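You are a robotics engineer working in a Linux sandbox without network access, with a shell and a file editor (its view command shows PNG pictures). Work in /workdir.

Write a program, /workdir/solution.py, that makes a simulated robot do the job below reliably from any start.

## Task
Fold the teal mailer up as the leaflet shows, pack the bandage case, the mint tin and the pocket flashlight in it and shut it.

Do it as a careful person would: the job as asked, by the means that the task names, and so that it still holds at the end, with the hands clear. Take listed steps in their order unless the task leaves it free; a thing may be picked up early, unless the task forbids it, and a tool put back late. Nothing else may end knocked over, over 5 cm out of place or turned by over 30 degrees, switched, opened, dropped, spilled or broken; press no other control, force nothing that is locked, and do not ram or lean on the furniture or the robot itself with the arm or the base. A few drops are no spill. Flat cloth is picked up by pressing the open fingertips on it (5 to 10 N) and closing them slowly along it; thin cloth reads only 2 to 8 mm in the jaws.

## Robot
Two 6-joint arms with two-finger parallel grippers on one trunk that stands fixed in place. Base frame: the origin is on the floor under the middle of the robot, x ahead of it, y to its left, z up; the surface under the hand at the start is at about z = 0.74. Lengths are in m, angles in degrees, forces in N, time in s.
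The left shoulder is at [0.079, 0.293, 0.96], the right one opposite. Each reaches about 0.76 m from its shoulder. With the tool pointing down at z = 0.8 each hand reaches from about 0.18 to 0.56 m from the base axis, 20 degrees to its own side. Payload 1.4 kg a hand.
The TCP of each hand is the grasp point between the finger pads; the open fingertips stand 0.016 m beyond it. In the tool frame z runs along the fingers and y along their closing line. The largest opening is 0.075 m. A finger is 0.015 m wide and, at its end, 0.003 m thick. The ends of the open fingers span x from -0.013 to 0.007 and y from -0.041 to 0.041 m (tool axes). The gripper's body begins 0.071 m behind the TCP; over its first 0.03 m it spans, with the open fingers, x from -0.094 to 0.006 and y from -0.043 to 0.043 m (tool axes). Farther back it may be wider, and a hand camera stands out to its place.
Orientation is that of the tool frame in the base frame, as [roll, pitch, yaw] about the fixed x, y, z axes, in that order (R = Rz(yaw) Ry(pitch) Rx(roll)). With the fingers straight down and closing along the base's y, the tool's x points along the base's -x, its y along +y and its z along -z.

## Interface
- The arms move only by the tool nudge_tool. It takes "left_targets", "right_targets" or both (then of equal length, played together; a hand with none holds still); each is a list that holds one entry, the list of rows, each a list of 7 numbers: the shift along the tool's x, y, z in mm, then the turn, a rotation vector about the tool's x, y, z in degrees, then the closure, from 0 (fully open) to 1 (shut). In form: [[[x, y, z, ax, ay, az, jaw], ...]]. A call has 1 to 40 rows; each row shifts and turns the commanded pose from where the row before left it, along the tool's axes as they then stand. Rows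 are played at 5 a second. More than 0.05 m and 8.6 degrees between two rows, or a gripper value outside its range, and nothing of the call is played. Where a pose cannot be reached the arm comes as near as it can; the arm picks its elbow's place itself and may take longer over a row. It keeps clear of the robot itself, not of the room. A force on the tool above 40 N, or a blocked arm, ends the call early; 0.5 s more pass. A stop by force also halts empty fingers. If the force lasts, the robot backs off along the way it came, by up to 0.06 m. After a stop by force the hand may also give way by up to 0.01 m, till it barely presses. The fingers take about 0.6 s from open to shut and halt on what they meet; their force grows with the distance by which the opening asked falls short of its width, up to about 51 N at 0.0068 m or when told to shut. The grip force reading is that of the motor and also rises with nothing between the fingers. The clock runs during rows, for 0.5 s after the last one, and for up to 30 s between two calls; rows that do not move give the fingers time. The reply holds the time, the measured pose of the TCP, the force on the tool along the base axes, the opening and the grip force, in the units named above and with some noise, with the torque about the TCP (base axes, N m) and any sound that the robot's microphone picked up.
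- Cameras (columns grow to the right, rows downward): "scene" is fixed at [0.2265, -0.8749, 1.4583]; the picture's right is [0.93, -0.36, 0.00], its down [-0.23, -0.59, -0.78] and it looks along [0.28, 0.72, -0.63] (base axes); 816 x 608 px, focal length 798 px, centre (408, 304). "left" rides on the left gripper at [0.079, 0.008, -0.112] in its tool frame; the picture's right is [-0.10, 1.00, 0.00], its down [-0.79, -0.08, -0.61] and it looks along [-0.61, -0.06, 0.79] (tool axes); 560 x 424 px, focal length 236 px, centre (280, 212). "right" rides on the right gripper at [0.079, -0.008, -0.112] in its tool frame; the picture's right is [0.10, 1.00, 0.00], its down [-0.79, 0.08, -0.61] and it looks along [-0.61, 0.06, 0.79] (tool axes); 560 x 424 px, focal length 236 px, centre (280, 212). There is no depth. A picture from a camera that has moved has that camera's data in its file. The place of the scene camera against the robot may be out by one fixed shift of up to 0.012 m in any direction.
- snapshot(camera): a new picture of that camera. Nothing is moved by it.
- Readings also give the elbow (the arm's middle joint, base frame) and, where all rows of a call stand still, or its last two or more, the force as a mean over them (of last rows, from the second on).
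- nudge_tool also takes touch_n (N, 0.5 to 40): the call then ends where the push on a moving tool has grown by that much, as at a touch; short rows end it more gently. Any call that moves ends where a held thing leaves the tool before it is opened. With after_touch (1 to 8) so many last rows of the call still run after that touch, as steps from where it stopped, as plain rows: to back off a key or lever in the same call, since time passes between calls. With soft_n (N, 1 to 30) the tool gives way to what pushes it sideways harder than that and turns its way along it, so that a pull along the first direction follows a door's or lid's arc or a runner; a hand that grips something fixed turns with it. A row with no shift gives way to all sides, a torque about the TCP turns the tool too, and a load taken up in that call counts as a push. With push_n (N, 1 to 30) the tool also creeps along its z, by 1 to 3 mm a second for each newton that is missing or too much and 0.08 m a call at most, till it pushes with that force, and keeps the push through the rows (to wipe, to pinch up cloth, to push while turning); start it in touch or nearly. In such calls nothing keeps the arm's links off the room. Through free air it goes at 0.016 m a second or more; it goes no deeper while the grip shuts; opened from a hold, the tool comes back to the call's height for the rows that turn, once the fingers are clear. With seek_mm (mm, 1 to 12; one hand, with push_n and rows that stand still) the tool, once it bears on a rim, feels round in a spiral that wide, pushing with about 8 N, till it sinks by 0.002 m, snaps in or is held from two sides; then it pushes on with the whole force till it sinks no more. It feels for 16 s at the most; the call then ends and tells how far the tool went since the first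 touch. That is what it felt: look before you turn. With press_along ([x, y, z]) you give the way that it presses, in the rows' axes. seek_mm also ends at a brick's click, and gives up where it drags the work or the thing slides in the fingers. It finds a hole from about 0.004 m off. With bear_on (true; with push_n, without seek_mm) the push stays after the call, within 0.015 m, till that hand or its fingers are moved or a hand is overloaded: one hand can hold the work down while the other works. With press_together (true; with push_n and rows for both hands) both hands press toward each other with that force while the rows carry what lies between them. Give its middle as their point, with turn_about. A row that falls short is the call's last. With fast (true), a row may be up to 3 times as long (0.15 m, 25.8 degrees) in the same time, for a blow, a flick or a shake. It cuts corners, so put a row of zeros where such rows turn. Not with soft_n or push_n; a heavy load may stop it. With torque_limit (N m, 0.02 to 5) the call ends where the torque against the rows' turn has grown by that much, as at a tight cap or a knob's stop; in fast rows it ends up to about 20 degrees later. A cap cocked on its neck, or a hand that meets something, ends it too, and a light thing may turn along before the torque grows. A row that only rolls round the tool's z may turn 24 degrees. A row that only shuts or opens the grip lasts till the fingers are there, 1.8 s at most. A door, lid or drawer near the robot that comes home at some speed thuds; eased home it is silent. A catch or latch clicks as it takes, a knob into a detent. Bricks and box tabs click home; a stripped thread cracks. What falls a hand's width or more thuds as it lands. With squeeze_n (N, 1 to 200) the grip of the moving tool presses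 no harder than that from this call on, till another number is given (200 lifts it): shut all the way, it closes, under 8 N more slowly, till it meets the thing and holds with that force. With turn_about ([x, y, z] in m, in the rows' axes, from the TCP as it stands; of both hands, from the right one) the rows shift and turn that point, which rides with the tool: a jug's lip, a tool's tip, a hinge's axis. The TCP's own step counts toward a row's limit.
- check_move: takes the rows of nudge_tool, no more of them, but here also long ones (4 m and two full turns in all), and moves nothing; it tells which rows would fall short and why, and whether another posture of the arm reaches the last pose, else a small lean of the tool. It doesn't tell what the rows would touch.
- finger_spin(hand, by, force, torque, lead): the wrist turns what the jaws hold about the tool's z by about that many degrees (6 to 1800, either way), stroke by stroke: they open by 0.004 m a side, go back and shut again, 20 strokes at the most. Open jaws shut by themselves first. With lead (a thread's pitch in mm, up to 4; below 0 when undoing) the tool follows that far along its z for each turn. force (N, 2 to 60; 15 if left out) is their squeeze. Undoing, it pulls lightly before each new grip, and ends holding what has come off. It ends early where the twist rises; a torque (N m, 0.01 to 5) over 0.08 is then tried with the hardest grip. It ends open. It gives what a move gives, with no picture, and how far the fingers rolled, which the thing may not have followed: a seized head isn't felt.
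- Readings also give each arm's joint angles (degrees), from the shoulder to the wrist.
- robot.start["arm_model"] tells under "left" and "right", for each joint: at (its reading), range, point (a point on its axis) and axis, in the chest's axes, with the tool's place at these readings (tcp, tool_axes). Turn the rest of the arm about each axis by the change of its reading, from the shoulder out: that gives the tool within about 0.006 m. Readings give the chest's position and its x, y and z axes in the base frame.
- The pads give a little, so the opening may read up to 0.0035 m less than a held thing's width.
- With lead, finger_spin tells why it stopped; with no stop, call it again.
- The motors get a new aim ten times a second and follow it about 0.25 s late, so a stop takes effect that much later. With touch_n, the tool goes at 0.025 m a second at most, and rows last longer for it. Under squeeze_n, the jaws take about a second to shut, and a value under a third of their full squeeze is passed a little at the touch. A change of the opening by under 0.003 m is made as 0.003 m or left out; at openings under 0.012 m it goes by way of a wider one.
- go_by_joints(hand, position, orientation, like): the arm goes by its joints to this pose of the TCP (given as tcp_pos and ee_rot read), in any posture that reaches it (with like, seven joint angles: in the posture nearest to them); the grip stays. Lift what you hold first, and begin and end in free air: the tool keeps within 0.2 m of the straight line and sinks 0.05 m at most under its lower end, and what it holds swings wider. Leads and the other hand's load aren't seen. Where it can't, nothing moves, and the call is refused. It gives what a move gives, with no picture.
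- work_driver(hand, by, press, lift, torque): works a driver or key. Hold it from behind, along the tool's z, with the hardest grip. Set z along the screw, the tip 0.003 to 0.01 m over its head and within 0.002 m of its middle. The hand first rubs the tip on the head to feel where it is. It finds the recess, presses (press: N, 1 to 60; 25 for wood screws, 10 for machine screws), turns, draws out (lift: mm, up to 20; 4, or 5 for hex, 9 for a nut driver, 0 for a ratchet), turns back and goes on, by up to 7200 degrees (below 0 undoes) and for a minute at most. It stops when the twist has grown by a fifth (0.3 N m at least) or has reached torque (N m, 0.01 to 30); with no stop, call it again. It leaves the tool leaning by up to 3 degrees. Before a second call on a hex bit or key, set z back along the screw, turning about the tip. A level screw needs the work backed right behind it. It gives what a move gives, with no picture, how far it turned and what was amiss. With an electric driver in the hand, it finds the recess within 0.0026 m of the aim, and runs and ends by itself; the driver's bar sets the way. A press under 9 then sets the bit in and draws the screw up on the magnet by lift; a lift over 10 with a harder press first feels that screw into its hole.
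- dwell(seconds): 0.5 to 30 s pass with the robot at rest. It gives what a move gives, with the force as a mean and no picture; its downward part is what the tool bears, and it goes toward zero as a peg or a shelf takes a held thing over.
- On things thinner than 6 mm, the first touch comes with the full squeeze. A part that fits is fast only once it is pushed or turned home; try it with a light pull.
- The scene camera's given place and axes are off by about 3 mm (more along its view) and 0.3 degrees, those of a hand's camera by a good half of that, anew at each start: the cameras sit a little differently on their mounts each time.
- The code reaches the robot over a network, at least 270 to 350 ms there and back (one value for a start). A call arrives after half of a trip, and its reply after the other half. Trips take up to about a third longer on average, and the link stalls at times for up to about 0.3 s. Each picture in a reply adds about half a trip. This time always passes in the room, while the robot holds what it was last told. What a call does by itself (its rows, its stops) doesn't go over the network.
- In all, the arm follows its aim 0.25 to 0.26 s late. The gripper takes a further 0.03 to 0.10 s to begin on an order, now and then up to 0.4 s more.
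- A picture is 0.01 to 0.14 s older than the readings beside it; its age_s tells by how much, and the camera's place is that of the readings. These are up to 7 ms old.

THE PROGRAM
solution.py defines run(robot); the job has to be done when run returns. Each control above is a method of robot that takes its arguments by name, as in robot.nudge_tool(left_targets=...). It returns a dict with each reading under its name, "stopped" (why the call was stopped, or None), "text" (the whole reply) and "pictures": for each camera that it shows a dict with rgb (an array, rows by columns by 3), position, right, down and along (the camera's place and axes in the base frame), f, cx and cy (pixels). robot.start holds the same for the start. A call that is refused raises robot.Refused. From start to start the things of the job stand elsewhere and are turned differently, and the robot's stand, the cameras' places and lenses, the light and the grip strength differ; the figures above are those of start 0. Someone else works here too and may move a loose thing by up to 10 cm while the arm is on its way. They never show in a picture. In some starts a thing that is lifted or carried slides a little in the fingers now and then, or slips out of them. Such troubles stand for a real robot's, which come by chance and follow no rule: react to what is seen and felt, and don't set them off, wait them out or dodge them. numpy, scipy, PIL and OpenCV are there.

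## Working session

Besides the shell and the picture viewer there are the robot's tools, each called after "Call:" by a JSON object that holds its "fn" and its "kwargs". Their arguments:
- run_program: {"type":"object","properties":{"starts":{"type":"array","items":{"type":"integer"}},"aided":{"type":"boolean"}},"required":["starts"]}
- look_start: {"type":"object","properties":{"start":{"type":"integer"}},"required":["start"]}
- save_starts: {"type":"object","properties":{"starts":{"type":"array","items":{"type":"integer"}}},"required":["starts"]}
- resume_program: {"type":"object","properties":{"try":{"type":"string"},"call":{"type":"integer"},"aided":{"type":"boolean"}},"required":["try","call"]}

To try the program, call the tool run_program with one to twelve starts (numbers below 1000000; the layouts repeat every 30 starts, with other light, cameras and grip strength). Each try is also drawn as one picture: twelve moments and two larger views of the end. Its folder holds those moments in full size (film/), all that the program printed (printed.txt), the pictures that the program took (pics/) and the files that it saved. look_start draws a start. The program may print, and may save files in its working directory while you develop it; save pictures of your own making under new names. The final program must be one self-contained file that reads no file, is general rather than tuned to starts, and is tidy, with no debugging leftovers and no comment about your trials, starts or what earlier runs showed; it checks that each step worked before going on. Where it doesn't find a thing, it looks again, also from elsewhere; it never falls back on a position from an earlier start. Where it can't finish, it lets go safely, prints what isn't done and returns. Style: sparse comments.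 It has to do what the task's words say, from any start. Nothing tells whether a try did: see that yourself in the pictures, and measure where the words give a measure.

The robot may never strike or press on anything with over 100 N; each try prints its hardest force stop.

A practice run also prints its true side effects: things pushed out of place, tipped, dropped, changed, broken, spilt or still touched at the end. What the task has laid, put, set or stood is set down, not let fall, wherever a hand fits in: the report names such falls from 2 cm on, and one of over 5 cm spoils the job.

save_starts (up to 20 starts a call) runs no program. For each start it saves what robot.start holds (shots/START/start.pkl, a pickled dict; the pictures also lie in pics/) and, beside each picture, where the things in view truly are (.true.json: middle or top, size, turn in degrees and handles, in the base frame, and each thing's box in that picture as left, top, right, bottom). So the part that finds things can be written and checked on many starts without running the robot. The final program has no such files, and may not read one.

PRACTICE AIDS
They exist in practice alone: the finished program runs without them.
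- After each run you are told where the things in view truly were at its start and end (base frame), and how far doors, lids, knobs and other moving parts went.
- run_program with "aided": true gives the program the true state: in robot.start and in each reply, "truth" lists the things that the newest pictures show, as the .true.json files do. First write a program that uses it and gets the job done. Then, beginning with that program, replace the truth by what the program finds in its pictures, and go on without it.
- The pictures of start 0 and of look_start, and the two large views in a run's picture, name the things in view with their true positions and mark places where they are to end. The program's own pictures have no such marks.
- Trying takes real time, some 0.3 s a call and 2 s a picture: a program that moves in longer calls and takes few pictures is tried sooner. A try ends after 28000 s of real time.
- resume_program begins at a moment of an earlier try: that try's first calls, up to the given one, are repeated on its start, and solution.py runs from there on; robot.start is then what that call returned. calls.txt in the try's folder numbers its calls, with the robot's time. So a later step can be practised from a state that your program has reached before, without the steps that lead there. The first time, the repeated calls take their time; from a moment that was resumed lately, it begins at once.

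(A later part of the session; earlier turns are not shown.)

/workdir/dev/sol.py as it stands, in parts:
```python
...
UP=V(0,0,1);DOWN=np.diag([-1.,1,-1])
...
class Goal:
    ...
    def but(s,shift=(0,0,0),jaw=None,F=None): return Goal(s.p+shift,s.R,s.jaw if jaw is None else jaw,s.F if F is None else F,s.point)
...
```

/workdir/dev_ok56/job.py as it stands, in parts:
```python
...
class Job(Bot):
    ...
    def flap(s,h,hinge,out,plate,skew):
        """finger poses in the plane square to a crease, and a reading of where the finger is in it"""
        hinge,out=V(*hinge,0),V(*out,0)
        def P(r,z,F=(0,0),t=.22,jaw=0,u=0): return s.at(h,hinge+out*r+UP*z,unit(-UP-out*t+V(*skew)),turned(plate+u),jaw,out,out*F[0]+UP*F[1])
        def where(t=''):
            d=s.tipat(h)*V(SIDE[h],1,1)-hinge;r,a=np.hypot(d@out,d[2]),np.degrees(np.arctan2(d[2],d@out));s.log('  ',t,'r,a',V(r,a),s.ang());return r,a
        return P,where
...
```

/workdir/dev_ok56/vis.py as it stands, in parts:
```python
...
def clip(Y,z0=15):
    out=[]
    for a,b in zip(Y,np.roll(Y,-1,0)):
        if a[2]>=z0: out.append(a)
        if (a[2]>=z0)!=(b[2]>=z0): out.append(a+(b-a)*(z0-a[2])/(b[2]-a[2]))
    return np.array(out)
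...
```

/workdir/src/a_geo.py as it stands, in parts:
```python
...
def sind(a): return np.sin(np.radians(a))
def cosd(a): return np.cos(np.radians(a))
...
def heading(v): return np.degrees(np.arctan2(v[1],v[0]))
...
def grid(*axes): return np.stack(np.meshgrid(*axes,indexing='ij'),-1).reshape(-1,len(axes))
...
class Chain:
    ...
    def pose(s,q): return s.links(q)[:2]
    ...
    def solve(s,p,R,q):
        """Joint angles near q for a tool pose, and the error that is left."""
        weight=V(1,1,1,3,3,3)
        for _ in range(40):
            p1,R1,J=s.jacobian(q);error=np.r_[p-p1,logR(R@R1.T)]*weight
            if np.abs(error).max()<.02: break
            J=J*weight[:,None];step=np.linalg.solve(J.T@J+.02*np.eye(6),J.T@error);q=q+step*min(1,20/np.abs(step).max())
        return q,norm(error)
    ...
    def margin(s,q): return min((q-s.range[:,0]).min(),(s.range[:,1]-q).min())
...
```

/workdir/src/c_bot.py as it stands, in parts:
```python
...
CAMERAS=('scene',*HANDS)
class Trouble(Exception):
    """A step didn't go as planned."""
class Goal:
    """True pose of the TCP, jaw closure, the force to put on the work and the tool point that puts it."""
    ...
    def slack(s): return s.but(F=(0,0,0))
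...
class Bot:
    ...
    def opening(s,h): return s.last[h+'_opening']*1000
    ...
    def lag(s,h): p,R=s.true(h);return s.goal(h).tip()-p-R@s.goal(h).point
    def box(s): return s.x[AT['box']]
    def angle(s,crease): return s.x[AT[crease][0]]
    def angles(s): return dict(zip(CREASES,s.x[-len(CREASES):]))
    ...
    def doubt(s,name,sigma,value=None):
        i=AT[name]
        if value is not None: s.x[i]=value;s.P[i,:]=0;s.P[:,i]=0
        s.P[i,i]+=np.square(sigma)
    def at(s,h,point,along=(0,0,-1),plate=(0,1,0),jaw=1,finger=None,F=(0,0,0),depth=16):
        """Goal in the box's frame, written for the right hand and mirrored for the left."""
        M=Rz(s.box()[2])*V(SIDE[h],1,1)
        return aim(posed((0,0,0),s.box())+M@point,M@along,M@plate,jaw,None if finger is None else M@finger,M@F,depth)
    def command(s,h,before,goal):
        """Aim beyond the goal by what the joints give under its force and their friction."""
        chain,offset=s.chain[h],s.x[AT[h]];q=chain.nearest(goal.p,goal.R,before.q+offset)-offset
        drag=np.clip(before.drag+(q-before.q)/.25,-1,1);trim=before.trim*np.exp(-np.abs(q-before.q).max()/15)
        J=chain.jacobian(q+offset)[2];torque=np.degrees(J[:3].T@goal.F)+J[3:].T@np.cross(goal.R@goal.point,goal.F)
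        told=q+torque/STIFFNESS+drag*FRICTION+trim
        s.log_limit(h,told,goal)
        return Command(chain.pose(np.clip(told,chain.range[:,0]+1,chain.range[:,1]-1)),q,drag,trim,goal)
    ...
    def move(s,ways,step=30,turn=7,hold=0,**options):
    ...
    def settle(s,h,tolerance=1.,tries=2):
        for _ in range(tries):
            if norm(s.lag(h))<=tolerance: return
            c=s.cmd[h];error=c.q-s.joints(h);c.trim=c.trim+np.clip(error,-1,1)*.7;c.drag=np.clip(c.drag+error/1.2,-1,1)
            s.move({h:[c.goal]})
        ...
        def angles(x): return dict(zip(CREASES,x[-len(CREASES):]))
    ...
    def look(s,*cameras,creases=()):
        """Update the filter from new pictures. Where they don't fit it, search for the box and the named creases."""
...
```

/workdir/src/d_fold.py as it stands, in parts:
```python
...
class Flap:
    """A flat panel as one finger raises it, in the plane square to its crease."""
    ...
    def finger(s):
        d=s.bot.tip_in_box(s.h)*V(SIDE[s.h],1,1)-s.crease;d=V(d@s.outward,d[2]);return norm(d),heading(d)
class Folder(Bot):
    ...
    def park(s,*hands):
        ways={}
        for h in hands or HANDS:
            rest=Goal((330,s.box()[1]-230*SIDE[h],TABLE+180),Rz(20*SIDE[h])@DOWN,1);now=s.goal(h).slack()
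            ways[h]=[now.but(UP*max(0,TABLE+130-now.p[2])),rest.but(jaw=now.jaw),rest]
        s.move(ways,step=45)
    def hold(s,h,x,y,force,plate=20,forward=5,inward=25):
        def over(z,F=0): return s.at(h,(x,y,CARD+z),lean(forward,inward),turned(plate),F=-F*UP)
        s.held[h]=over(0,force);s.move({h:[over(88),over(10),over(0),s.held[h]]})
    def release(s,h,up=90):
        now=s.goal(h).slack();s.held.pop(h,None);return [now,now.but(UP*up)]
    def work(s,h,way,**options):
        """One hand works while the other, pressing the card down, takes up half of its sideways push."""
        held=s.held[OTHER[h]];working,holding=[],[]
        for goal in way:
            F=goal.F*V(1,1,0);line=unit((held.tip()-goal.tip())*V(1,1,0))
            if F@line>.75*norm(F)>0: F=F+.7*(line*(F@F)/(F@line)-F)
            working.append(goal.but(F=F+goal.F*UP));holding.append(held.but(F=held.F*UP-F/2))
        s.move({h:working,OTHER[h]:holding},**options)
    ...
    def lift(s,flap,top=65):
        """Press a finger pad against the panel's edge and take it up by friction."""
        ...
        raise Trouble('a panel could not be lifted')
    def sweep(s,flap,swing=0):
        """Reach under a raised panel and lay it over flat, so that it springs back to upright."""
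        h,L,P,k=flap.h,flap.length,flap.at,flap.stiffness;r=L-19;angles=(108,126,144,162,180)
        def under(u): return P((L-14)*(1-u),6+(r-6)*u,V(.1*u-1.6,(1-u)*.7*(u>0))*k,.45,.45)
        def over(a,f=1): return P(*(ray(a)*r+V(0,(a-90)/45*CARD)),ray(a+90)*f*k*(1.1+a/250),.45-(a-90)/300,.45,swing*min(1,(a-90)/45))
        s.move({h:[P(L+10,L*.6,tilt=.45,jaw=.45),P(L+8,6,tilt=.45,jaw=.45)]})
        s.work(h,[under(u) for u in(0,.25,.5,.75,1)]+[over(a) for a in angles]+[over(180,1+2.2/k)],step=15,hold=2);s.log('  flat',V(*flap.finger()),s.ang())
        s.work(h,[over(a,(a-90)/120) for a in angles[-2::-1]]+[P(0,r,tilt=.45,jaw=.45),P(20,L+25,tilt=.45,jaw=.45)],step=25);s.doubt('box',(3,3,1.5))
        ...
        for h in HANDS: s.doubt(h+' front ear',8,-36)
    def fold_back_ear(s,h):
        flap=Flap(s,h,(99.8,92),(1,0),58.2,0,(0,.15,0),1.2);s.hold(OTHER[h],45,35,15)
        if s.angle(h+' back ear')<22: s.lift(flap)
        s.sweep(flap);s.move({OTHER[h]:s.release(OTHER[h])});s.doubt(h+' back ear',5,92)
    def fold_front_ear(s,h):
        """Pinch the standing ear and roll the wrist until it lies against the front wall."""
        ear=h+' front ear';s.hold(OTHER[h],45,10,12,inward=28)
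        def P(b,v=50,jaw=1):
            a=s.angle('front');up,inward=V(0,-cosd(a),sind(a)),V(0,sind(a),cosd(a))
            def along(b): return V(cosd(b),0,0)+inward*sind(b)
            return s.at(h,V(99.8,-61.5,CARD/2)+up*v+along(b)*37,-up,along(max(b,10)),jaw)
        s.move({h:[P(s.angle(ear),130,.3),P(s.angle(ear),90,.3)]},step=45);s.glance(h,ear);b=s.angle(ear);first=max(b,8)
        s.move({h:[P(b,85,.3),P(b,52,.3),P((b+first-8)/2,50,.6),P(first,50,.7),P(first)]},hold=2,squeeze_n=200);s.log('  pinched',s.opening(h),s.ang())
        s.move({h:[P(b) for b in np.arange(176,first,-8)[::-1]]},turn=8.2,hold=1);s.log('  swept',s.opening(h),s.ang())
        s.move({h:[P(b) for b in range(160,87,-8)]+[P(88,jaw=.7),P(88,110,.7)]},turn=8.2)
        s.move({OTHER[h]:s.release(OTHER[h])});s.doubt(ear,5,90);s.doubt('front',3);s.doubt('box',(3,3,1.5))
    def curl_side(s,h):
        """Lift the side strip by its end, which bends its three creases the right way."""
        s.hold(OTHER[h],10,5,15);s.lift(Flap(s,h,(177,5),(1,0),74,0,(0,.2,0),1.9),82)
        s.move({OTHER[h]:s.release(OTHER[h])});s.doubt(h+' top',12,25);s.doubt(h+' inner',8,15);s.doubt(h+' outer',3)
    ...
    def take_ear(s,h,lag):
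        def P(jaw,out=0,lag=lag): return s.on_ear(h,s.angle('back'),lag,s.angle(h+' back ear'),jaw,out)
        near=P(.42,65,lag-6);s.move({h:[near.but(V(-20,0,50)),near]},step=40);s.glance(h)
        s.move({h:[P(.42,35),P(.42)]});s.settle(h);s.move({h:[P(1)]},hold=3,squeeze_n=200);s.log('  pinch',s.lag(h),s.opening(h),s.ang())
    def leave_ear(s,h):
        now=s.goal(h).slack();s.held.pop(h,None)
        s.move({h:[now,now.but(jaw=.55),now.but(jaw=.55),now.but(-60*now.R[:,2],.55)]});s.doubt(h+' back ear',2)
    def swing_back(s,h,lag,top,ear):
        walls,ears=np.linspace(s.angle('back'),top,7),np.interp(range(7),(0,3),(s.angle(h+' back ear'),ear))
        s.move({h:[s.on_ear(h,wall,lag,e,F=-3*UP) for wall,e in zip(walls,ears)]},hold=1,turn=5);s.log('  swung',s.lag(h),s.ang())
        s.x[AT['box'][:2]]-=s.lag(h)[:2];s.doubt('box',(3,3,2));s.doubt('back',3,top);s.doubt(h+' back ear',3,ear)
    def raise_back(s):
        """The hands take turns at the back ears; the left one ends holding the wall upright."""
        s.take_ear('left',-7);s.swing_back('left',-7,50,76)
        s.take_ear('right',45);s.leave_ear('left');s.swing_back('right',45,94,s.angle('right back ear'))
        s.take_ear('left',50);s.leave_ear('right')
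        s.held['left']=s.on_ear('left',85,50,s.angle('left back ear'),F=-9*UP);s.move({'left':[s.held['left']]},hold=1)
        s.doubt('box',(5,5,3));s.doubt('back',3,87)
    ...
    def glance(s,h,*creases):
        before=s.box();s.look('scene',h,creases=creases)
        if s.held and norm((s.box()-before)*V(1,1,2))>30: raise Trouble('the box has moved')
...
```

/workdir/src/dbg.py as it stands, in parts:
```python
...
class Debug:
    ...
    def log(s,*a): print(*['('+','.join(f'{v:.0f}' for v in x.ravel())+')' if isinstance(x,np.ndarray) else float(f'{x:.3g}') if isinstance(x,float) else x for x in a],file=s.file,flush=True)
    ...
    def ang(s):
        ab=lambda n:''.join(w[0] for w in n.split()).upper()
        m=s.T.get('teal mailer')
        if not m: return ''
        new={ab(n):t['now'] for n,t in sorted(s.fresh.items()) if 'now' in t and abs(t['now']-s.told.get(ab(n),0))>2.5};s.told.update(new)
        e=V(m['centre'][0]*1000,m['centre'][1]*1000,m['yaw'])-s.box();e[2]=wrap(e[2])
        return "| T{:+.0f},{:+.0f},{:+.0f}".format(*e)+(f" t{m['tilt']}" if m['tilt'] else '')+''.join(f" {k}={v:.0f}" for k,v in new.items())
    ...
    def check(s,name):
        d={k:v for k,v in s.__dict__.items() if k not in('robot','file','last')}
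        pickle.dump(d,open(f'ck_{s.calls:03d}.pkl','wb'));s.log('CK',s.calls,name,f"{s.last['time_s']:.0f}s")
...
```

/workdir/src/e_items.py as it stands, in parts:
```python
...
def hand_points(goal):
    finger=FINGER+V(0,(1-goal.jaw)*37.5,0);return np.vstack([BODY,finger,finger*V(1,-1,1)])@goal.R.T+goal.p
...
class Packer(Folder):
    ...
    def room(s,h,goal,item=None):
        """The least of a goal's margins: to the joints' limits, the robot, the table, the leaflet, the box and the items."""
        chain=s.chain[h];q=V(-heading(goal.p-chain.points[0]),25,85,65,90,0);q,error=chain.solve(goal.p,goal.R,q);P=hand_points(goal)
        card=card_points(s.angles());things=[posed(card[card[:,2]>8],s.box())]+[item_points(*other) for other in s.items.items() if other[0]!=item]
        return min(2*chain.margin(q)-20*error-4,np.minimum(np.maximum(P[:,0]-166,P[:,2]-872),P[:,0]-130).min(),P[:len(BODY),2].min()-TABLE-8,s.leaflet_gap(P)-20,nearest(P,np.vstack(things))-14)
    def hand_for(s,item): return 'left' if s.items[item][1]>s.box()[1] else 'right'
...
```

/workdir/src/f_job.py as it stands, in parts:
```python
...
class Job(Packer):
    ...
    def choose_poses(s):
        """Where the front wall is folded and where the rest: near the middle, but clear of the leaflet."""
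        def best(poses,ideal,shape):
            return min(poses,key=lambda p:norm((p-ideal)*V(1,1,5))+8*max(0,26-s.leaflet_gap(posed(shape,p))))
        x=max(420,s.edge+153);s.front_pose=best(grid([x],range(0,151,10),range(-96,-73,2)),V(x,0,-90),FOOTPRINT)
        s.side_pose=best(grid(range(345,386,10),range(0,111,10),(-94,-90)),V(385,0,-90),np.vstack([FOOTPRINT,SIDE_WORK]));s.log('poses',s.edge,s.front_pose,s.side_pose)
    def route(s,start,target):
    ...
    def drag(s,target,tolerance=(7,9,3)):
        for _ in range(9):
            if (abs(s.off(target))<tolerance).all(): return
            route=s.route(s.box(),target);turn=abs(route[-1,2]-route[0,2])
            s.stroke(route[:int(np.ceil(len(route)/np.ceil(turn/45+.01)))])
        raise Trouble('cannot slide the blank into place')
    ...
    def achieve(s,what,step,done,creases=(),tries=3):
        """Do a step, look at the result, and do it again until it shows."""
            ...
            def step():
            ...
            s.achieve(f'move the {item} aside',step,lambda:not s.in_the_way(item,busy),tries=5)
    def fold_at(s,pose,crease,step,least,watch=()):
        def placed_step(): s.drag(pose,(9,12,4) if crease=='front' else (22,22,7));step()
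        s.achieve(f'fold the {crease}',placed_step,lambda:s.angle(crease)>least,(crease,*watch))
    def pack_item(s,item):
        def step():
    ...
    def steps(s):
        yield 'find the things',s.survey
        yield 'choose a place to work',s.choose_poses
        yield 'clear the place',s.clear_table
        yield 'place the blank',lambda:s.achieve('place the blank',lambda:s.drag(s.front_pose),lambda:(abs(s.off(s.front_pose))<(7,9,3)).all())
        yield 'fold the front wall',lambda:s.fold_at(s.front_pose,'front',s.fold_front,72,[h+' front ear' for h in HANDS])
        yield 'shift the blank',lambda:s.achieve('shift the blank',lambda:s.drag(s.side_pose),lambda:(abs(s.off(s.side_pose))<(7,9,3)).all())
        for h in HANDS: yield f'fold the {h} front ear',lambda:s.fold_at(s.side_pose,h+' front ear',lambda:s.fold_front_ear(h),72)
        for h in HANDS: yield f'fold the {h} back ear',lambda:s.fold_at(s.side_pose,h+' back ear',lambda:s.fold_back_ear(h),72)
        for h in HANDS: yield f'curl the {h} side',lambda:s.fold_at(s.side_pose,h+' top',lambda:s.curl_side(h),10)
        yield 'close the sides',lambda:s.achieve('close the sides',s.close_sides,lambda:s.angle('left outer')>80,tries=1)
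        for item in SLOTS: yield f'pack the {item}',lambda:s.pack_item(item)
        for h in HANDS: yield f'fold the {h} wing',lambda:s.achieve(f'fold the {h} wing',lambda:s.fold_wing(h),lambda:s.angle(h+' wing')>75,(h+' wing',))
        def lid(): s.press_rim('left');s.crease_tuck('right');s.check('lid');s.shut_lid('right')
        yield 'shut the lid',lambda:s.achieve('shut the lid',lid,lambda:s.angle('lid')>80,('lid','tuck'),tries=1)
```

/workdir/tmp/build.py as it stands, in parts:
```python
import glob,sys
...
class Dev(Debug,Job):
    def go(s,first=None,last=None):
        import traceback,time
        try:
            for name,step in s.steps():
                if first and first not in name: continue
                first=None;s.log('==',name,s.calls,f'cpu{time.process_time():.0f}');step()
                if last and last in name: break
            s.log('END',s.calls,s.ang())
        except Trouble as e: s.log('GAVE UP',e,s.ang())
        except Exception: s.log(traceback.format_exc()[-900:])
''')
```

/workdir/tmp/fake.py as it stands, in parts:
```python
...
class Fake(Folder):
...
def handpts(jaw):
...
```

```bash
cd /workdir; tmp/lg '/look.*glance/d'
```

```text
B left 9 15 0.4 2 (-3,-129,-1) 40.7/0.0
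B left 9 15 0.6 2 (-4,-129,-1) 44.6/0.0 12: 39.0/0.0/12N
B left 9 15 0.6 -1 (-4,-130,-1) 37.8/0.0
B left 9 15 0.6 5 (-7,-129,-1) 38.8/0.0
B right 9 15 0.6 2 (4,-128,-2) 53.4/0.0 12: 39.5/0.0/12N
B left 9 16 0.6 2 (-3,-126,-1) 44.3/0.0 12: 38.4/0.0/12N
look 150 tests 0.0% (405,71,-94)  | T-14,+2,-0
CK 150 pried 242s
```

```bash
cd /workdir; python3 - <<'E'
p='src/d_fold.py';t=open(p).read()
old=t[t.index("    def sweep(s"):t.index("    def fold_back_ear")]
new='''    def sweep(s,flap,rest,swing=0):
        """Reach under a raised panel and lay it over flat, so that it springs back to upright."""
        h,L,P,k=flap.h,flap.length,flap.at,flap.stiffness;r=L-19;angles=(80,94,108,126,144,162,180);rest=min(rest,55);depth=min(19,L*sind(rest)-3)
        def under(u,load=1):
            a=rest+(66-rest)*u;F=ray(a+90)*1.15*min(1,.3+4*u)-ray(a)*(1.25-u)
            return P(*(ray(a)*(L-3)-ray(66)*(depth+(16-depth)*u*u)),F*k*load,.45,.45)
        def over(a,f=1): return P(*(ray(a)*r+V(0,(a-90)/45*CARD)),ray(a+90)*f*k*(1.1+a/250),.45-max(0,a-90)/300,.45,swing*np.clip((a-90)/45,0,1))
        def outside(z,gap=8): return P(L*cosd(rest)+gap,z,tilt=.45,jaw=.45)
        s.move({h:[outside(110,20),outside(L*sind(rest)+8,12)]},step=45);s.glance(h);s.move({h:[outside(max(4,L*sind(rest)-17))]})
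        s.work(h,[under(0,0),under(0)]+[under(u) for u in np.arange(1,11)/10],step=15,hold=1);s.log('  under',V(*flap.finger()),s.lag(h),s.ang())
        s.work(h,[over(a) for a in angles]+[over(180,1+2.2/k)],step=15,hold=2);s.log('  flat',V(*flap.finger()),s.ang())
        s.work(h,[over(a,(a-90)/120) for a in angles[-2:1:-1]]+[P(0,r,tilt=.45,jaw=.45),P(20,L+25,tilt=.45,jaw=.45)],step=25);s.doubt('box',(3,3,1.5))
    def pry(s):
        """One fingertip holds the base down; the other, in the notch, squeezes the front wall's edge and turns it up."""
        def P(wall,tilt,gap,F=0,share=1,out=(0,0),jaw=None):
            edge=V(-61.5,CARD/2)+V(-cosd(wall),sind(wall))*61.8-V(sind(wall),cosd(wall))*CARD/2+out
            goal=s.at(h,(0,*edge),(0,-sind(wall+tilt),-cosd(wall+tilt)),(-1,0,0),1-gap/75,(0,-1,0))
            return Goal(goal.p,goal.R,jaw or goal.jaw,-F*UP,goal.point*V(1,2*share-1,1))
        def near(*out,F=0): return P(0,-6,75,F,out=out)
        h='left' if s.box()[1]>15 else 'right';top=max([21]+[a for a in range(24,43,3) if s.margin(h,P(a,-2,60))>2])
        s.move({h:[near(-4,90),near(-4,14)]},step=45);s.glance(h);s.move({h:[near(-6,7)]});s.settle(h,1.5,3)
        s.move({h:[near(-6,1),near(-4,0,F=3),near(-2,0,F=8)]},step=4,hold=1)
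        rock=[P(0,8*u-6,75-30*u,8+8*min(1,2*u),1-u) for u in np.arange(1,11).repeat(2)/10]
        s.move({h:rock+[P(3,-2,50,16,-.2,jaw=.5),P(6,-2,55,16,-.25,jaw=.5)]},hold=1,squeeze_n=9);gap=s.opening(h)+2;s.log('  pry',gap,s.lag(h),s.ang())
        if gap<44: raise Trouble('missed the edge of the front wall')
        s.move({h:[P(a,-2,gap,16,-.25,jaw=.5) for a in range(9,top+1,3)]},hold=1);s.log('  pried',top,s.opening(h),s.lag(h),s.ang());rest=top*.6
        if s.opening(h)<42: raise Trouble('the front wall slipped')
        s.move({h:[P(rest,-2,gap,9,0,jaw=.5),P(rest,-2,75,2,0,(-4,0)),P(rest,-2,75,out=(-4,2)),P(rest,-2,75,out=(5,45))]},turn=4,squeeze_n=50)
        s.doubt('front',2,.58*(top-12));s.doubt('box',(6,3,1.5));s.park(h);s.look(*CAMERAS,creases=['front'])
    def fold_front(s):
        if s.angle('front')<6: s.pry()
        s.check('pried');s.hold('left',5,37,17,plate=55,inward=36,forward=-8)
        s.sweep(Flap(s,'right',(42,-61.5),(0,-1),70.5,90,(-.3,0,0),3.5),s.angle('front'),25);s.move({'left':s.release('left')});s.doubt('front',5,84)
        for h in HANDS: s.doubt(h+' front ear',8,-36)
'''
t=t.replace(old,new)
t=t.replace("""        if s.angle(h+' back ear')<22: s.lift(flap)
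        s.sweep(flap);""","""        if s.angle(h+' back ear')<12: s.lift(flap);s.doubt(h+' back ear',6,30)
        s.sweep(flap,s.angle(h+' back ear'));""")
open(p,'w').write(t)
p='src/c_bot.py';t=open(p).read()
t=t.replace("    def command(s,h",'''    def margin(s,h,goal):
        """Degrees that the joints have to spare at a goal; below zero where it is out of reach."""
        chain=s.chain[h];q,error=chain.solve(goal.p,goal.R,V(-heading(goal.p-chain.points[0]),25,85,65,90,0))
        return min(chain.margin(q),q[2]-28)-10*error
    def command(s,h''')
open(p,'w').write(t)
p='src/e_items.py';t=open(p).read()
t=t.replace("chain=s.chain[h];q=V(-heading(goal.p-chain.points[0]),25,85,65,90,0);q,error=chain.solve(goal.p,goal.R,q);P=hand_points(goal)","P=hand_points(goal)").replace("2*chain.margin(q)-20*error-4","2*s.margin(h,goal)-4")
open(p,'w').write(t)
E
tmp/rs 060_start31 83 'front wall' 'curl the right'
```

```text
(no output)
```

Call:
{"fn": "resume_program", "kwargs": {"try": "060_start31", "call": 83, "aided": true}}

```text
start 31: the program ran to its end; ended at 402 s after 154 calls; force stops 0; side effects: none; picture: runs/068_start31/film.png
truly, at the start (base frame, m): teal mailer middle [0.314, 0.168, 0.741], turned -92.0 degrees; bandage case middle [0.294, 0.521, 0.748], turned -12.0 degrees; teal mailer inside top [0.318, 0.167, 0.743], turned -92.0 degrees; mint tin middle [0.484, 0.387, 0.748], turned -33.0 degrees; pocket flashlight middle [0.208, -0.18, 0.748], turned 30.0 degrees; teal mailer right outer wall middle [0.308, 0.029, 0.741], turned to 0.0 degrees (shut 90.0, open 0.0); teal mailer right wall top middle [0.306, -0.01, 0.741], turned to 0.0 degrees (shut 90.0, open 0.0); teal mailer right front ear middle [0.213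, 0.044, 0.741], turned to -0.0 degrees (shut 90.0, open 0.0); teal mailer left front ear middle [0.224, 0.299, 0.741], turned to -0.0 degrees (shut 90.0, open 0.0); teal mailer right inner wall middle [0.305, -0.048, 0.741], turned to 0.0 degrees (shut 90.0, open 0.0); teal mailer left wall top middle [0.322, 0.345, 0.741], turned to 0.0 degrees (shut 90.0, open 0.0); teal mailer left inner wall middle [0.323, 0.383, 0.741], turned to 0.0 degrees (shut 90.0, open 0.0); teal mailer left outer wall middle [0.32, 0.306, 0.741], turned to 0.0 degrees (shut 90.0, open 0.0); teal mailer right back ear middle [0.404, 0.036, 0.741], turned to 0.0 degrees (shut 90.0, open 0.0); teal mailer front wall middle [0.217, 0.172, 0.741], turned to 0.0 degrees (shut 90.0, open 0.0); teal mailer left back ear middle [0.415, 0.291, 0.741], turned to 0.0 degrees (shut 90.0, open 0.0)
truly, at the end (base frame, m): teal mailer middle [0.341, 0.028, 0.741], turned -92.0 degrees; bandage case middle [0.327, 0.537, 0.748], turned 41.0 degrees; teal mailer inside top [0.345, 0.028, 0.743], turned -92.0 degrees; mint tin middle [0.484, 0.387, 0.748], turned -33.0 degrees; pocket flashlight middle [0.342, -0.391, 0.748], turned -18.0 degrees; teal mailer right inner wall middle [0.334, -0.182, 0.763], turned to 4.6 degrees (shut 90.0, open 0.0); teal mailer left inner wall middle [0.348, 0.24, 0.758], turned to 18.8 degrees (shut 90.0, open 0.0); teal mailer left front ear middle [0.302, 0.13, 0.781], turned to 87.6 degrees (shut 90.0, open 0.0); teal mailer left wall top middle [0.347, 0.205, 0.742], turned to 8.1 degrees (shut 90.0, open 0.0); teal mailer right wall top middle [0.335, -0.15, 0.743], turned to 27.1 degrees (shut 90.0, open 0.0); teal mailer right front ear middle [0.296, -0.071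, 0.781], turned to 88.8 degrees (shut 90.0, open 0.0); teal mailer left outer wall middle [0.346, 0.167, 0.742], turned to 0.0 degrees (shut 90.0, open 0.0); teal mailer right outer wall middle [0.337, -0.111, 0.742], turned to 0.0 degrees (shut 90.0, open 0.0); teal mailer right back ear middle [0.434, -0.073, 0.769], turned to 94.2 degrees (shut 90.0, open 0.0); teal mailer left back ear middle [0.44, 0.122, 0.769], turned to 94.1 degrees (shut 90.0, open 0.0); teal mailer front wall middle [0.272, 0.03, 0.776], turned to 76.9 degrees (shut 90.0, open 0.0)
truly, parts that move: teal mailer right outer wall turns from 90 (shut) to 0 (open) degrees: 0 at the start, 0 to 0.2 on the way, 0 at the end; teal mailer right wall top turns from 90 (shut) to 0 (open) degrees: 0 at the start, 0 to 60 on the way, 27.1 at the end; teal mailer right front ear turns from 90 (shut) to 0 (open) degrees: -0 at the start, -39.8 to 165.1 on the way, 88.8 at the end; teal mailer left front ear turns from 90 (shut) to 0 (open) degrees: -0 at the start, -39.8 to 162.5 on the way, 87.6 at the end; teal mailer right inner wall turns from 90 (shut) to 0 (open) degrees: 0 at the start, 0 to 19.1 on the way, 4.6 at the end; teal mailer left wall top turns from 90 (shut) to 0 (open) degrees: 0 at the start, 0 to 24.1 on the way, 8.1 at the end; teal mailer left inner wall turns from 90 (shut) to 0 (open) degrees: 0 at the start, 0 to 44.1 on the way, 18.8 at the end; teal mailer left outer wall turns from 90 (shut) to 0 (open) degrees: 0 at the start, 0 to 12.2 on the way, 0 at the end
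```

```bash
cd /workdir; tmp/lg ''
```

```text
== fold the front wall 83 cpu0
CK 83 fold the front 117s
look 86 glance 0.0% (421,70,-94)  | T-13,+1,+1
  pry 61.5 (-1,-1,4) | T-13,+1,+1 FW=5
  pried 36 59.3 (0,0,3) | T-13,+1,+1 FW=35
STOP 94 row 2 (left hand): the held thing left the tool; the commanded p
TROUBLE stopped in row 2 (left hand): the held thing left  | T-14,+2,+1 FW=10
LIMIT 95 left (36,60,60,89,74,-58) (341,76,789)
LIMIT 98 left (36,53,63,91,74,-57) (344,76,829)
  scan front 0.439 10 0.74316406
look 102 achieve 0.0% (421,71,-94) front=7 | T-14,+1,+1
CK 102 fold the front 150s
CK 102 pried 150s
look 106 glance 0.5% (421,70,-94)  | T-14,+2,+1
  under (52,67) (-1,-5,-1) | T-14,+2,+1 FW=67
  flat (46,149) | T-14,+2,+1 FW=151 LFE=-40 RFE=-40
look 115 achieve 0.0% (421,71,-93) front=82 lfe=-30 rfe=-31 | T-14,+1,+0 FW=82 LFE=-31 RFE=-31
== shift the blank 115 cpu3
CK 115 shift the blank 182s
  stroke (1, 0) 50 (421,71,-93) (345,30,-90)
look 118 stroke 0.1% (421,71,-93)  | T-14,+1,+0
  slid (-9,4,1) (8,8,2)
look 124 stroke 0.2% (359,37,-92)  | T-14,+1,+0
  stroke (1, 0) 50 (359,37,-92) (345,30,-90)
look 127 stroke 0.1% (359,37,-92)  | T-14,+1,+0
  slid (-10,6,1) (-1,6,1)
look 133 stroke 0.1% (352,29,-91)  | T-14,+1,+0
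look 137 achieve 0.0% (351,29,-91)  | T-13,+1,+0
== fold the left front ear 137 cpu5
CK 137 fold the left front ear 209s
look 141 glance 0.0% (352,29,-91)  | T-14,+1,+0
  pinched 2.1 | T-14,+1,+0 LFE=10
  swept 2.5 | T-10,+1,-4 FW=78 LFE=162 RFE=-24
look 149 achieve 0.0% (354,28,-94) front=79 lfe=89 | T-14,+2,+0 LFE=88
== fold the right front ear 149 cpu6
CK 149 fold the right front ear 237s
LIMIT 150 right (44,-8,135,48,97,118) (246,-102,868)
look 153 glance 0.0% (354,29,-94)  | T-14,+1,+0
LIMIT 153 right (42,0,141,33,95,118) (248,-96,821)
  pinched 2.1 | T-15,+1,-1 RFE=16
LIMIT 154 right (40,10,138,28,100,118) (283,-102,792)
  swept 2.5 | T-12,-1,+2 RFE=165
look 161 achieve 0.0% (355,27,-92) rfe=90 | T-14,+1,+0 RFE=89
== fold the left back ear 161 cpu7
CK 161 fold the left back ear 266s
look 166 glance 0.0% (355,27,-92)  | T-14,+1,+0
  push (-2,-1) | T-14,+1,+0
  lift (-1,59) | T-14,+1,+0 LBE=59
look 175 glance 0.0% (355,27,-92) lbe=27 | T-14,+1,+0 LBE=27
  under (31,65) (1,2,7) | T-14,+1,+0 LBE=66
  flat (39,171) | T-14,+1,+0 LBE=172
look 184 achieve 0.0% (355,27,-92) lbe=97 | T-14,+1,+0 LBE=94
== fold the right back ear 184 cpu8
CK 184 fold the right back ear 306s
look 189 glance 0.0% (355,27,-92)  | T-14,+1,+0
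  push (-3,-1) | T-14,+1,+0
  lift (-1,57) | T-14,+1,+0 RBE=56
look 196 glance 0.1% (355,27,-92) rbe=25 | T-14,+1,+0 RBE=25
  under (35,65) (3,-1,4) | T-14,+1,+0 RBE=66
  flat (36,168) | T-14,+1,+0 RBE=172
look 205 achieve 0.0% (355,27,-92) rbe=96 | T-14,+1,+0 RBE=94
== curl the left side 205 cpu9
CK 205 fold the left top 343s
look 210 glance 0.0% (355,27,-92)  | T-14,+1,+0
  push (2,-0) | T-14,+1,+0
  lift (-5,82) | T-14,+1,+0 LIW=44 LOW=12 LWT=24
look 221 achieve 0.0% (355,27,-92) lt=15 li=13 | T-14,+1,+0 LIW=19 LOW=0 LWT=8
== curl the right side 221 cpu10
CK 221 fold the right top 372s
look 226 glance 0.1% (355,27,-92)  | T-14,+1,+0
  push (-4,-1) | T-14,+1,+0
  lift (1,81) | T-14,+1,+0 RIW=19 RWT=60
look 237 achieve 0.0% (356,27,-92) rt=18 ri=14 | T-15,+1,+0 RIW=5 RWT=27
END 237 | T-15,+1,+0
```

```bash
cd /workdir; python3 - <<'E'
p='src/d_fold.py';t=open(p).read()
t=t.replace(""";s.log('  pried',top,s.opening(h),s.lag(h),s.ang());rest=top*.6""",""";s.log('  pried',top,s.opening(h),s.lag(h),s.ang())""")
t=t.replace("""        s.move({h:[P(rest,-2,gap,9,0,jaw=.5),P(rest,-2,75,2,0,(-4,0)),P(rest,-2,75,out=(-4,2)),P(rest,-2,75,out=(5,45))]},turn=4,squeeze_n=50)
""","""        free=P(top,-2,gap,4,0).but(jaw=0);s.move({h:[free,free,free.slack(),free.slack().but(UP*30),P(10,0,75,out=(0,70))]},squeeze_n=50)
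""")
t=t.replace("""        def P(b,v=50,jaw=1):
            a=s.angle('front');up""","""        def P(b,v=50,jaw=1,wall=None):
            a=wall or s.angle('front');up""")
t=t.replace("""[P(88,jaw=.7),P(88,110,.7)]},turn=8.2)""","""[P(88,wall=94),P(88,wall=94),P(88,wall=84),P(88,50,.7,84),P(88,110,.7,84)]},turn=8.2)""")
open(p,'w').write(t)
p='src/f_job.py';t=open(p).read()
t=t.replace("""    def fold_at(s,pose,crease,step,least,watch=()):
        def placed_step(): s.drag(pose,(9,12,4) if crease=='front' else (22,22,7));step()
        s.achieve(f'fold the {crease}',placed_step,lambda:s.angle(crease)>least,(crease,*watch))
""","""    def fold_at(s,pose,creases,step,least,watch=()):
        def placed_step(): s.drag(pose,(12,14,5) if pose is s.front_pose else (22,22,7));step()
        s.achieve(f'fold the {creases[0]}',placed_step,lambda:sum(map(s.angle,creases))>least,(*creases,*watch),4)
""")
t=t.replace("s.fold_at(s.front_pose,'front',","s.fold_at(s.front_pose,['front'],").replace("s.side_pose,h+' front ear',","s.side_pose,[h+' front ear'],").replace("s.side_pose,h+' back ear',","s.side_pose,[h+' back ear'],").replace("s.side_pose,h+' top',lambda:s.curl_side(h),10","s.side_pose,[h+' top',h+' inner'],lambda:s.curl_side(h),15")
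open(p,'w').write(t)
p='tmp/build.py';t=open(p).read()
t=t.replace("s.log('END',s.calls,s.ang())","s.check('END');s.log(s.ang())").replace("s.log('GAVE UP',e,s.ang())","s.check('GAVE UP');s.log(e,s.ang())")
open(p,'w').write(t)
E
tmp/rs 068 221 'curl the right'
```

```text
(no output)
```

Call:
{"fn": "resume_program", "kwargs": {"try": "068_start31", "call": 221, "aided": true}}

```text
start 31: the program ran to its end; ended at 446 s after 42 calls; force stops 0; side effects: none; picture: runs/069_start31/film.png
truly, at the start (base frame, m): teal mailer middle [0.314, 0.168, 0.741], turned -92.0 degrees; bandage case middle [0.294, 0.521, 0.748], turned -12.0 degrees; teal mailer inside top [0.318, 0.167, 0.743], turned -92.0 degrees; mint tin middle [0.484, 0.387, 0.748], turned -33.0 degrees; pocket flashlight middle [0.208, -0.18, 0.748], turned 30.0 degrees; teal mailer right outer wall middle [0.308, 0.029, 0.741], turned to 0.0 degrees (shut 90.0, open 0.0); teal mailer right wall top middle [0.306, -0.01, 0.741], turned to 0.0 degrees (shut 90.0, open 0.0); teal mailer right front ear middle [0.213, 0.044, 0.741], turned to -0.0 degrees (shut 90.0, open 0.0); teal mailer left front ear middle [0.224, 0.299, 0.741], turned to -0.0 degrees (shut 90.0, open 0.0); teal mailer right inner wall middle [0.305, -0.048, 0.741], turned to 0.0 degrees (shut 90.0, open 0.0); teal mailer left wall top middle [0.322, 0.345, 0.741], turned to 0.0 degrees (shut 90.0, open 0.0); teal mailer left inner wall middle [0.323, 0.383, 0.741], turned to 0.0 degrees (shut 90.0, open 0.0); teal mailer left outer wall middle [0.32, 0.306, 0.741], turned to 0.0 degrees (shut 90.0, open 0.0); teal mailer right back ear middle [0.404, 0.036, 0.741], turned to 0.0 degrees (shut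 90.0, open 0.0); teal mailer front wall middle [0.217, 0.172, 0.741], turned to 0.0 degrees (shut 90.0, open 0.0); teal mailer left back ear middle [0.415, 0.291, 0.741], turned to 0.0 degrees (shut 90.0, open 0.0)
truly, at the end (base frame, m): teal mailer middle [0.341, 0.025, 0.741], turned -91.0 degrees; bandage case middle [0.327, 0.537, 0.748], turned 41.0 degrees; teal mailer inside top [0.345, 0.025, 0.743], turned -91.0 degrees; mint tin middle [0.484, 0.387, 0.748], turned -33.0 degrees; pocket flashlight middle [0.342, -0.391, 0.748], turned -18.0 degrees; teal mailer right inner wall middle [0.338, -0.184, 0.764], turned to 5.2 degrees (shut 90.0, open 0.0); teal mailer left inner wall middle [0.344, 0.238, 0.758], turned to 18.7 degrees (shut 90.0, open 0.0); teal mailer right wall top middle [0.338, -0.152, 0.743], turned to 27.3 degrees (shut 90.0, open 0.0); teal mailer right front ear middle [0.297, -0.076, 0.781], turned to 85.9 degrees (shut 90.0, open 0.0); teal mailer right outer wall middle [0.339, -0.114, 0.742], turned to 0.1 degrees (shut 90.0, open 0.0); teal mailer left wall top middle [0.343, 0.203, 0.742], turned to 8.1 degrees (shut 90.0, open 0.0); teal mailer left front ear middle [0.3, 0.127, 0.781], turned to 87.6 degrees (shut 90.0, open 0.0); teal mailer right back ear middle [0.41, -0.073, 0.784], turned to 94.3 degrees (shut 90.0, open 0.0); teal mailer left outer wall middle [0.343, 0.164, 0.742], turned to 0.0 degrees (shut 90.0, open 0.0); teal mailer left back ear middle [0.414, 0.131, 0.784], turned to 75.2 degrees (shut 90.0, open 0.0); teal mailer right lid wing middle [0.503, -0.096, 0.823], turned to 0.1 degrees (shut 90.0, open 0.0)
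truly, parts that move: teal mailer right outer wall turns from 90 (shut) to 0 (open) degrees: 0 at the start, -0.1 to 0.2 on the way, 0.1 at the end; teal mailer right wall top turns from 90 (shut) to 0 (open) degrees: 0 at the start, 0 to 60.4 on the way, 27.3 at the end; teal mailer right front ear turns from 90 (shut) to 0 (open) degrees: -0 at the start, -39.8 to 165.1 on the way, 85.9 at the end; teal mailer left front ear turns from 90 (shut) to 0 (open) degrees: -0 at the start, -39.8 to 162.5 on the way, 87.6 at the end; teal mailer right inner wall turns from 90 (shut) to 0 (open) degrees: 0 at the start, 0 to 20.3 on the way, 5.2 at the end; teal mailer left wall top turns from 90 (shut) to 0 (open) degrees: 0 at the start, 0 to 24.1 on the way, 8.1 at the end; teal mailer left inner wall turns from 90 (shut) to 0 (open) degrees: 0 at the start, 0 to 44.1 on the way, 18.7 at the end; teal mailer left outer wall turns from 90 (shut) to 0 (open) degrees: 0 at the start, 0 to 12.2 on the way, 0 at the end
```

```bash
cd /workdir; tmp/lg ''
```

```text
== curl the right side 221 cpu1
CK 221 fold the right top 373s
look 226 glance 0.0% (355,27,-92)  | T-14,+1,+0
  push (-4,-1) | T-14,+1,+0
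  lift (1,82) | T-14,+1,+0 RIW=20 RWT=60
look 237 achieve 0.0% (355,27,-92) rt=19 ri=14 | T-14,+1,+0 RIW=5 RWT=27
== close the sides 237 cpu2
CK 237 close the sides 401s
look 240 glance 0.1% (355,27,-92)  | T-14,+1,+0
  pinch (1,-1,2) 2.1 | T-14,+1,+0 LBE=97
  swung (-1,1,3) | T-10,-2,+1 BW=50 LBE=75
look 248 glance 0.0% (359,24,-92) back=49 lbe=76 | T-14,+1,+1
  pinch (-2,-0,-0) 2.3 | T-13,+1,+1
  swung (-0,-1,-5) | T-13,+1,+1 BW=92
EXTRA 255 left hand out of reach, approached as far as the arm can row 2 (row 2: the arm would meet the robot's body; short by 0.025 m and 4.0 degrees)
TROUBLE a pose is out of reach | T-14,-0,+1
EXTRA 257 left hand out of reach, approached as far as the arm can row 1 (row 1: the arm would meet the robot's body; short by 0.013 m and 1.0 degrees)
  searched 0.027 0.0271 (355,25,-91)
look 263 achieve 2.7% (355,25,-91) back=92 lfe=87 lt=12 li=16 | T-14,+0,+0 RFE=86
CK 263 GAVE UP 444s
could not close the sides | T-14,+0,+0
```

```bash
cd /workdir; cat > tmp/t6.py <<'E'
exec(open('/workdir/tmp/fake.py').read())
np.set_printoptions(suppress=True,linewidth=200)
def cp(s,h,c): return Goal(c.pose[0],c.pose[1],c.goal.jaw)
for pose in((355,25,-91),(375,0,-90),(385,0,-90),(370,70,-90)):
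    s=Fake(Rb);s.rec=[];s.x[AT['box']]=pose;s.park();s.rec=[]
    for n,v in(('front',80),('left front ear',88),('right front ear',88),('left back ear',94),('right back ear',94),('left top',20),('right top',20),('left inner',10),('right inner',10)): s.x[AT[n]]=v
    def go(n,f,*a): s.stage=n;f(*a)
    go('t1',s.take_ear,'left',-7);go('s1',s.swing_back,'left',-7,50,76);go('t2',s.take_ear,'right',45);go('l1',s.leave_ear,'left');go('s2',s.swing_back,'right',45,94,94)
    go('t3',s.take_ear,'left',50);go('l2',s.leave_ear,'right');go('roll',s.roll_side,'right');s.force=lambda h:V(0,0,22);go('seat',s.seat,'right');go('l3',s.leave_ear,'left');go('rollL',s.roll_side,'left');go('seatL',s.seat,'left')
    out={}
    for st,h,c in s.rec:
        P=handpts(c.goal.jaw)@c.pose[1].T+c.pose[0];m=np.minimum(np.maximum(P[:,0]-158,P[:,2]-860),P[:,0]-120);i=m.argmin()
        if m[i]<out.get(st,(999,))[0]: out[st]=(round(m[i]),P[i].round(),round(s.chain[h].margin(c.q)))
    print(pose,{k:v for k,v in out.items() if v[0]<45})
E
python3 tmp/t6.py; ls runs/069_start31
```

```text
calls.txt
ck_221.pkl
ck_237.pkl
ck_263.pkl
film
film.png
log.txt
pics
printed.txt
solution.py
v226_glance.png
v237_achieve.png
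v240_glance.png
v248_glance.png
v263_achieve.pngTraceback (most recent call last):
  File "/workdir/tmp/t6.py", line 9, in <module>
    go('t3',s.take_ear,'left',50);go('l2',s.leave_ear,'right');go('roll',s.roll_side,'right');s.force=lambda h:V(0,0,22);go('seat',s.seat,'right');go('l3',s.leave_ear,'left');go('rollL',s.roll_side,'left');go('seatL',s.seat,'left')
                                                               ~~^^^^^^^^^^^^^^^^^^^^^^^^^^^^
  File "/workdir/tmp/t6.py", line 7, in go
    def go(n,f,*a): s.stage=n;f(*a)
                              ~^^^^
  File "<string>", line 153, in roll_side
  File "<string>", line 31, in work
KeyError: 'left'
```

```bash
cd /workdir; sed -i "s/go('l2',s.leave_ear,'right');/go('l2',s.leave_ear,'right');s.held['left']=s.on_ear('left',85,50,76,F=-9*UP);go('hold',s.move,{'left':[s.held['left']]});/" tmp/t6.py; python3 tmp/t6.py
```

```text
(355, 25, -91) {'l1': (31, array([189., 164., 814.]), 12), 's2': (28, array([186., -86., 791.]), 40), 't3': (-3, array([155., 177., 834.]), 15), 'l2': (-6, array([152., -73., 838.]), 38), 'hold': (37, array([195., 175., 842.]), 38), 'roll': (6, array([156., -68., 866.]), 40), 'seat': (12, array([170., -82., 786.]), 43), 'l3': (35, array([185., 170., 895.]), 34), 'rollL': (20, array([178., -75., 786.]), 43), 'seatL': (12, array([170., 134., 791.]), 34)}
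(375, 0, -90) {'t3': (5, array([163., 148., 858.]), 22), 'l2': (15, array([ 173., -101.,  838.]), 34), 'roll': (20, array([178., -96., 866.]), 36), 'seat': (30, array([ 188., -108.,  787.]), 42), 'rollL': (39, array([ 197., -101.,  787.]), 42), 'seatL': (30, array([188., 108., 787.]), 42)}
(385, 0, -90) {'t3': (15, array([173., 148., 858.]), 24), 'l2': (25, array([ 183., -101.,  838.]), 36), 'roll': (30, array([188., -96., 866.]), 38), 'seat': (40, array([ 198., -107.,  786.]), 44), 'seatL': (40, array([198., 107., 786.]), 44)}
(370, 70, -90) {'l1': (43, array([201., 207., 813.]), 10), 't3': (-1, array([157., 217., 859.]), 13), 'l2': (10, array([168., -32., 838.]), 47), 'roll': (14, array([172., -26., 867.]), 47), 'seat': (29, array([187., -43., 779.]), 55), 'l3': (39, array([197., 212., 895.]), 32), 'rollL': (36, array([194., -35., 781.]), 55), 'seatL': (23, array([181., 171., 794.]), 31)}
```

View /workdir/runs/069_start31/film.png

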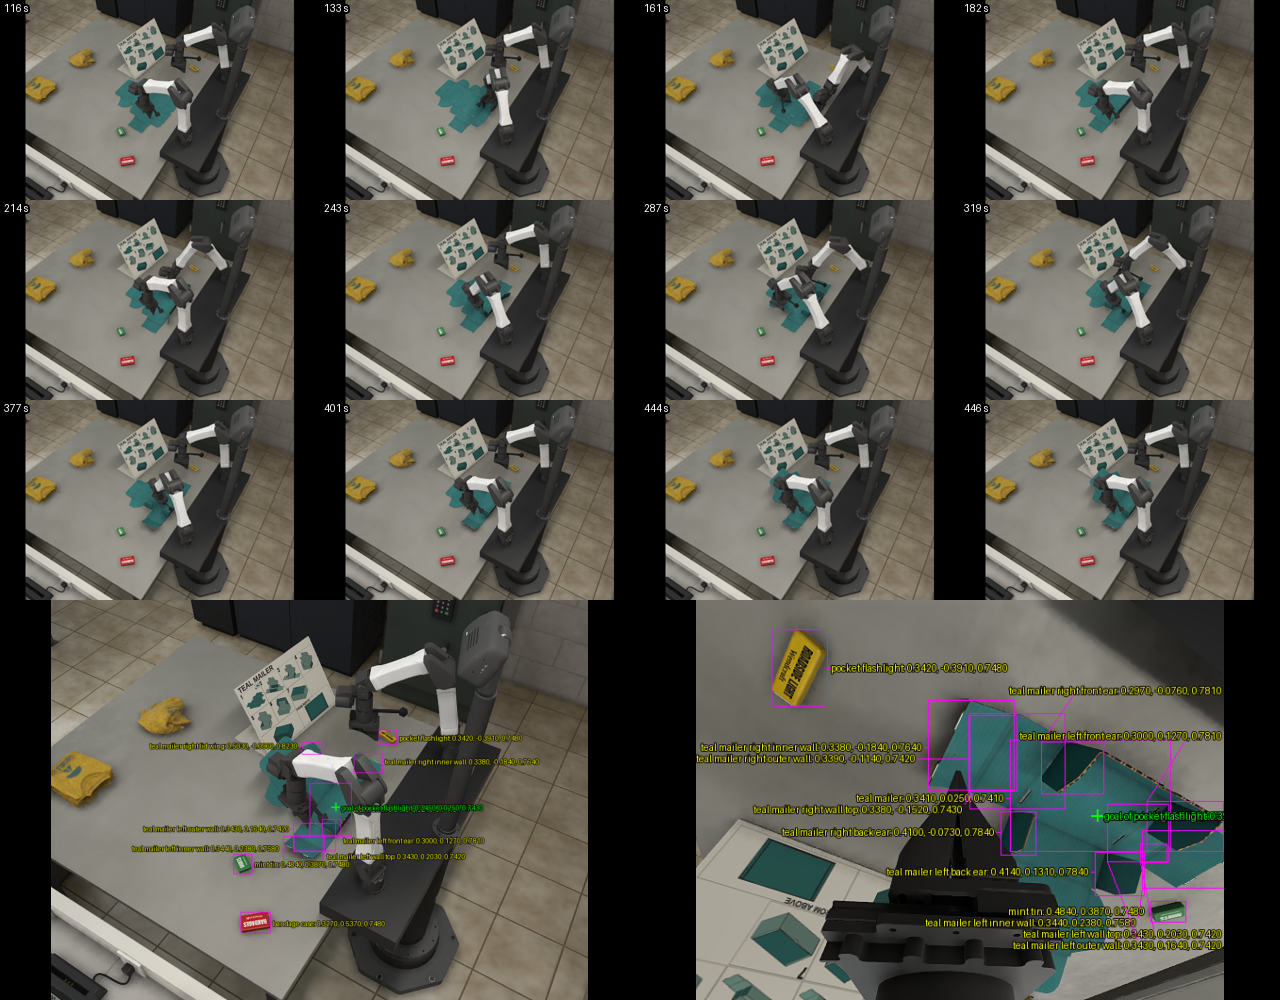

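```bash
cd /workdir; python3 - <<'E'
p='src/d_fold.py';t=open(p).read()
t=t.replace("near=P(.42,65,lag-6);s.move({h:[near.but(V(-20,0,50)),near]},step=40);s.glance(h)","near=P(.42,38,lag-4).but(UP*24);s.move({h:[near.but(UP*50),near]},step=40);s.glance(h)")
t=t.replace("now.but(jaw=.55),now.but(-60*now.R[:,2],.55)]})","now.but(jaw=.55),now.but(UP*12-20*now.R[:,2],.55),now.but(UP*45-30*now.R[:,2],.55)]})")
t=t.replace("""        s.take_ear('left',-7);s.swing_back('left',-7,50,76)
        s.take_ear('right',45);s.leave_ear('left');s.swing_back""","""        if s.angle('back')<38: s.take_ear('left',-7);s.swing_back('left',-7,50,76);s.take_ear('right',45);s.leave_ear('left')
        else: s.take_ear('right',45)
        s.swing_back""")
open(p,'w').write(t)
p='src/f_job.py';t=open(p).read()
t=t.replace("grid(range(345,386,10),range(0,111,10),(-94,-90))","grid(range(355,386,10),range(0,111,10),(-94,-90,-86))")
open(p,'w').write(t)
E
python3 tmp/t6.py | head -2; tmp/rs 069 237 'close the sides'
```

```text
(355, 25, -91) {'s2': (28, array([186., -86., 791.]), 40), 't3': (18, array([176., 170., 847.]), 21), 'l2': (20, array([178., -70., 866.]), 42), 'hold': (37, array([195., 175., 842.]), 38), 'roll': (31, array([ 189., -110.,  836.]), 21), 'seat': (12, array([170., -82., 786.]), 43), 'rollL': (20, array([178., -75., 786.]), 43), 'seatL': (12, array([170., 134., 791.]), 34)}
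(375, 0, -90) {'t3': (35, array([193., 142., 847.]), 28), 'l2': (42, array([200., -98., 866.]), 39), 'roll': (42, array([200., -98., 892.]), 42), 'seat': (30, array([ 188., -108.,  787.]), 42), 'rollL': (39, array([ 197., -101.,  787.]), 42), 'seatL': (30, array([188., 108., 787.]), 42)}
```

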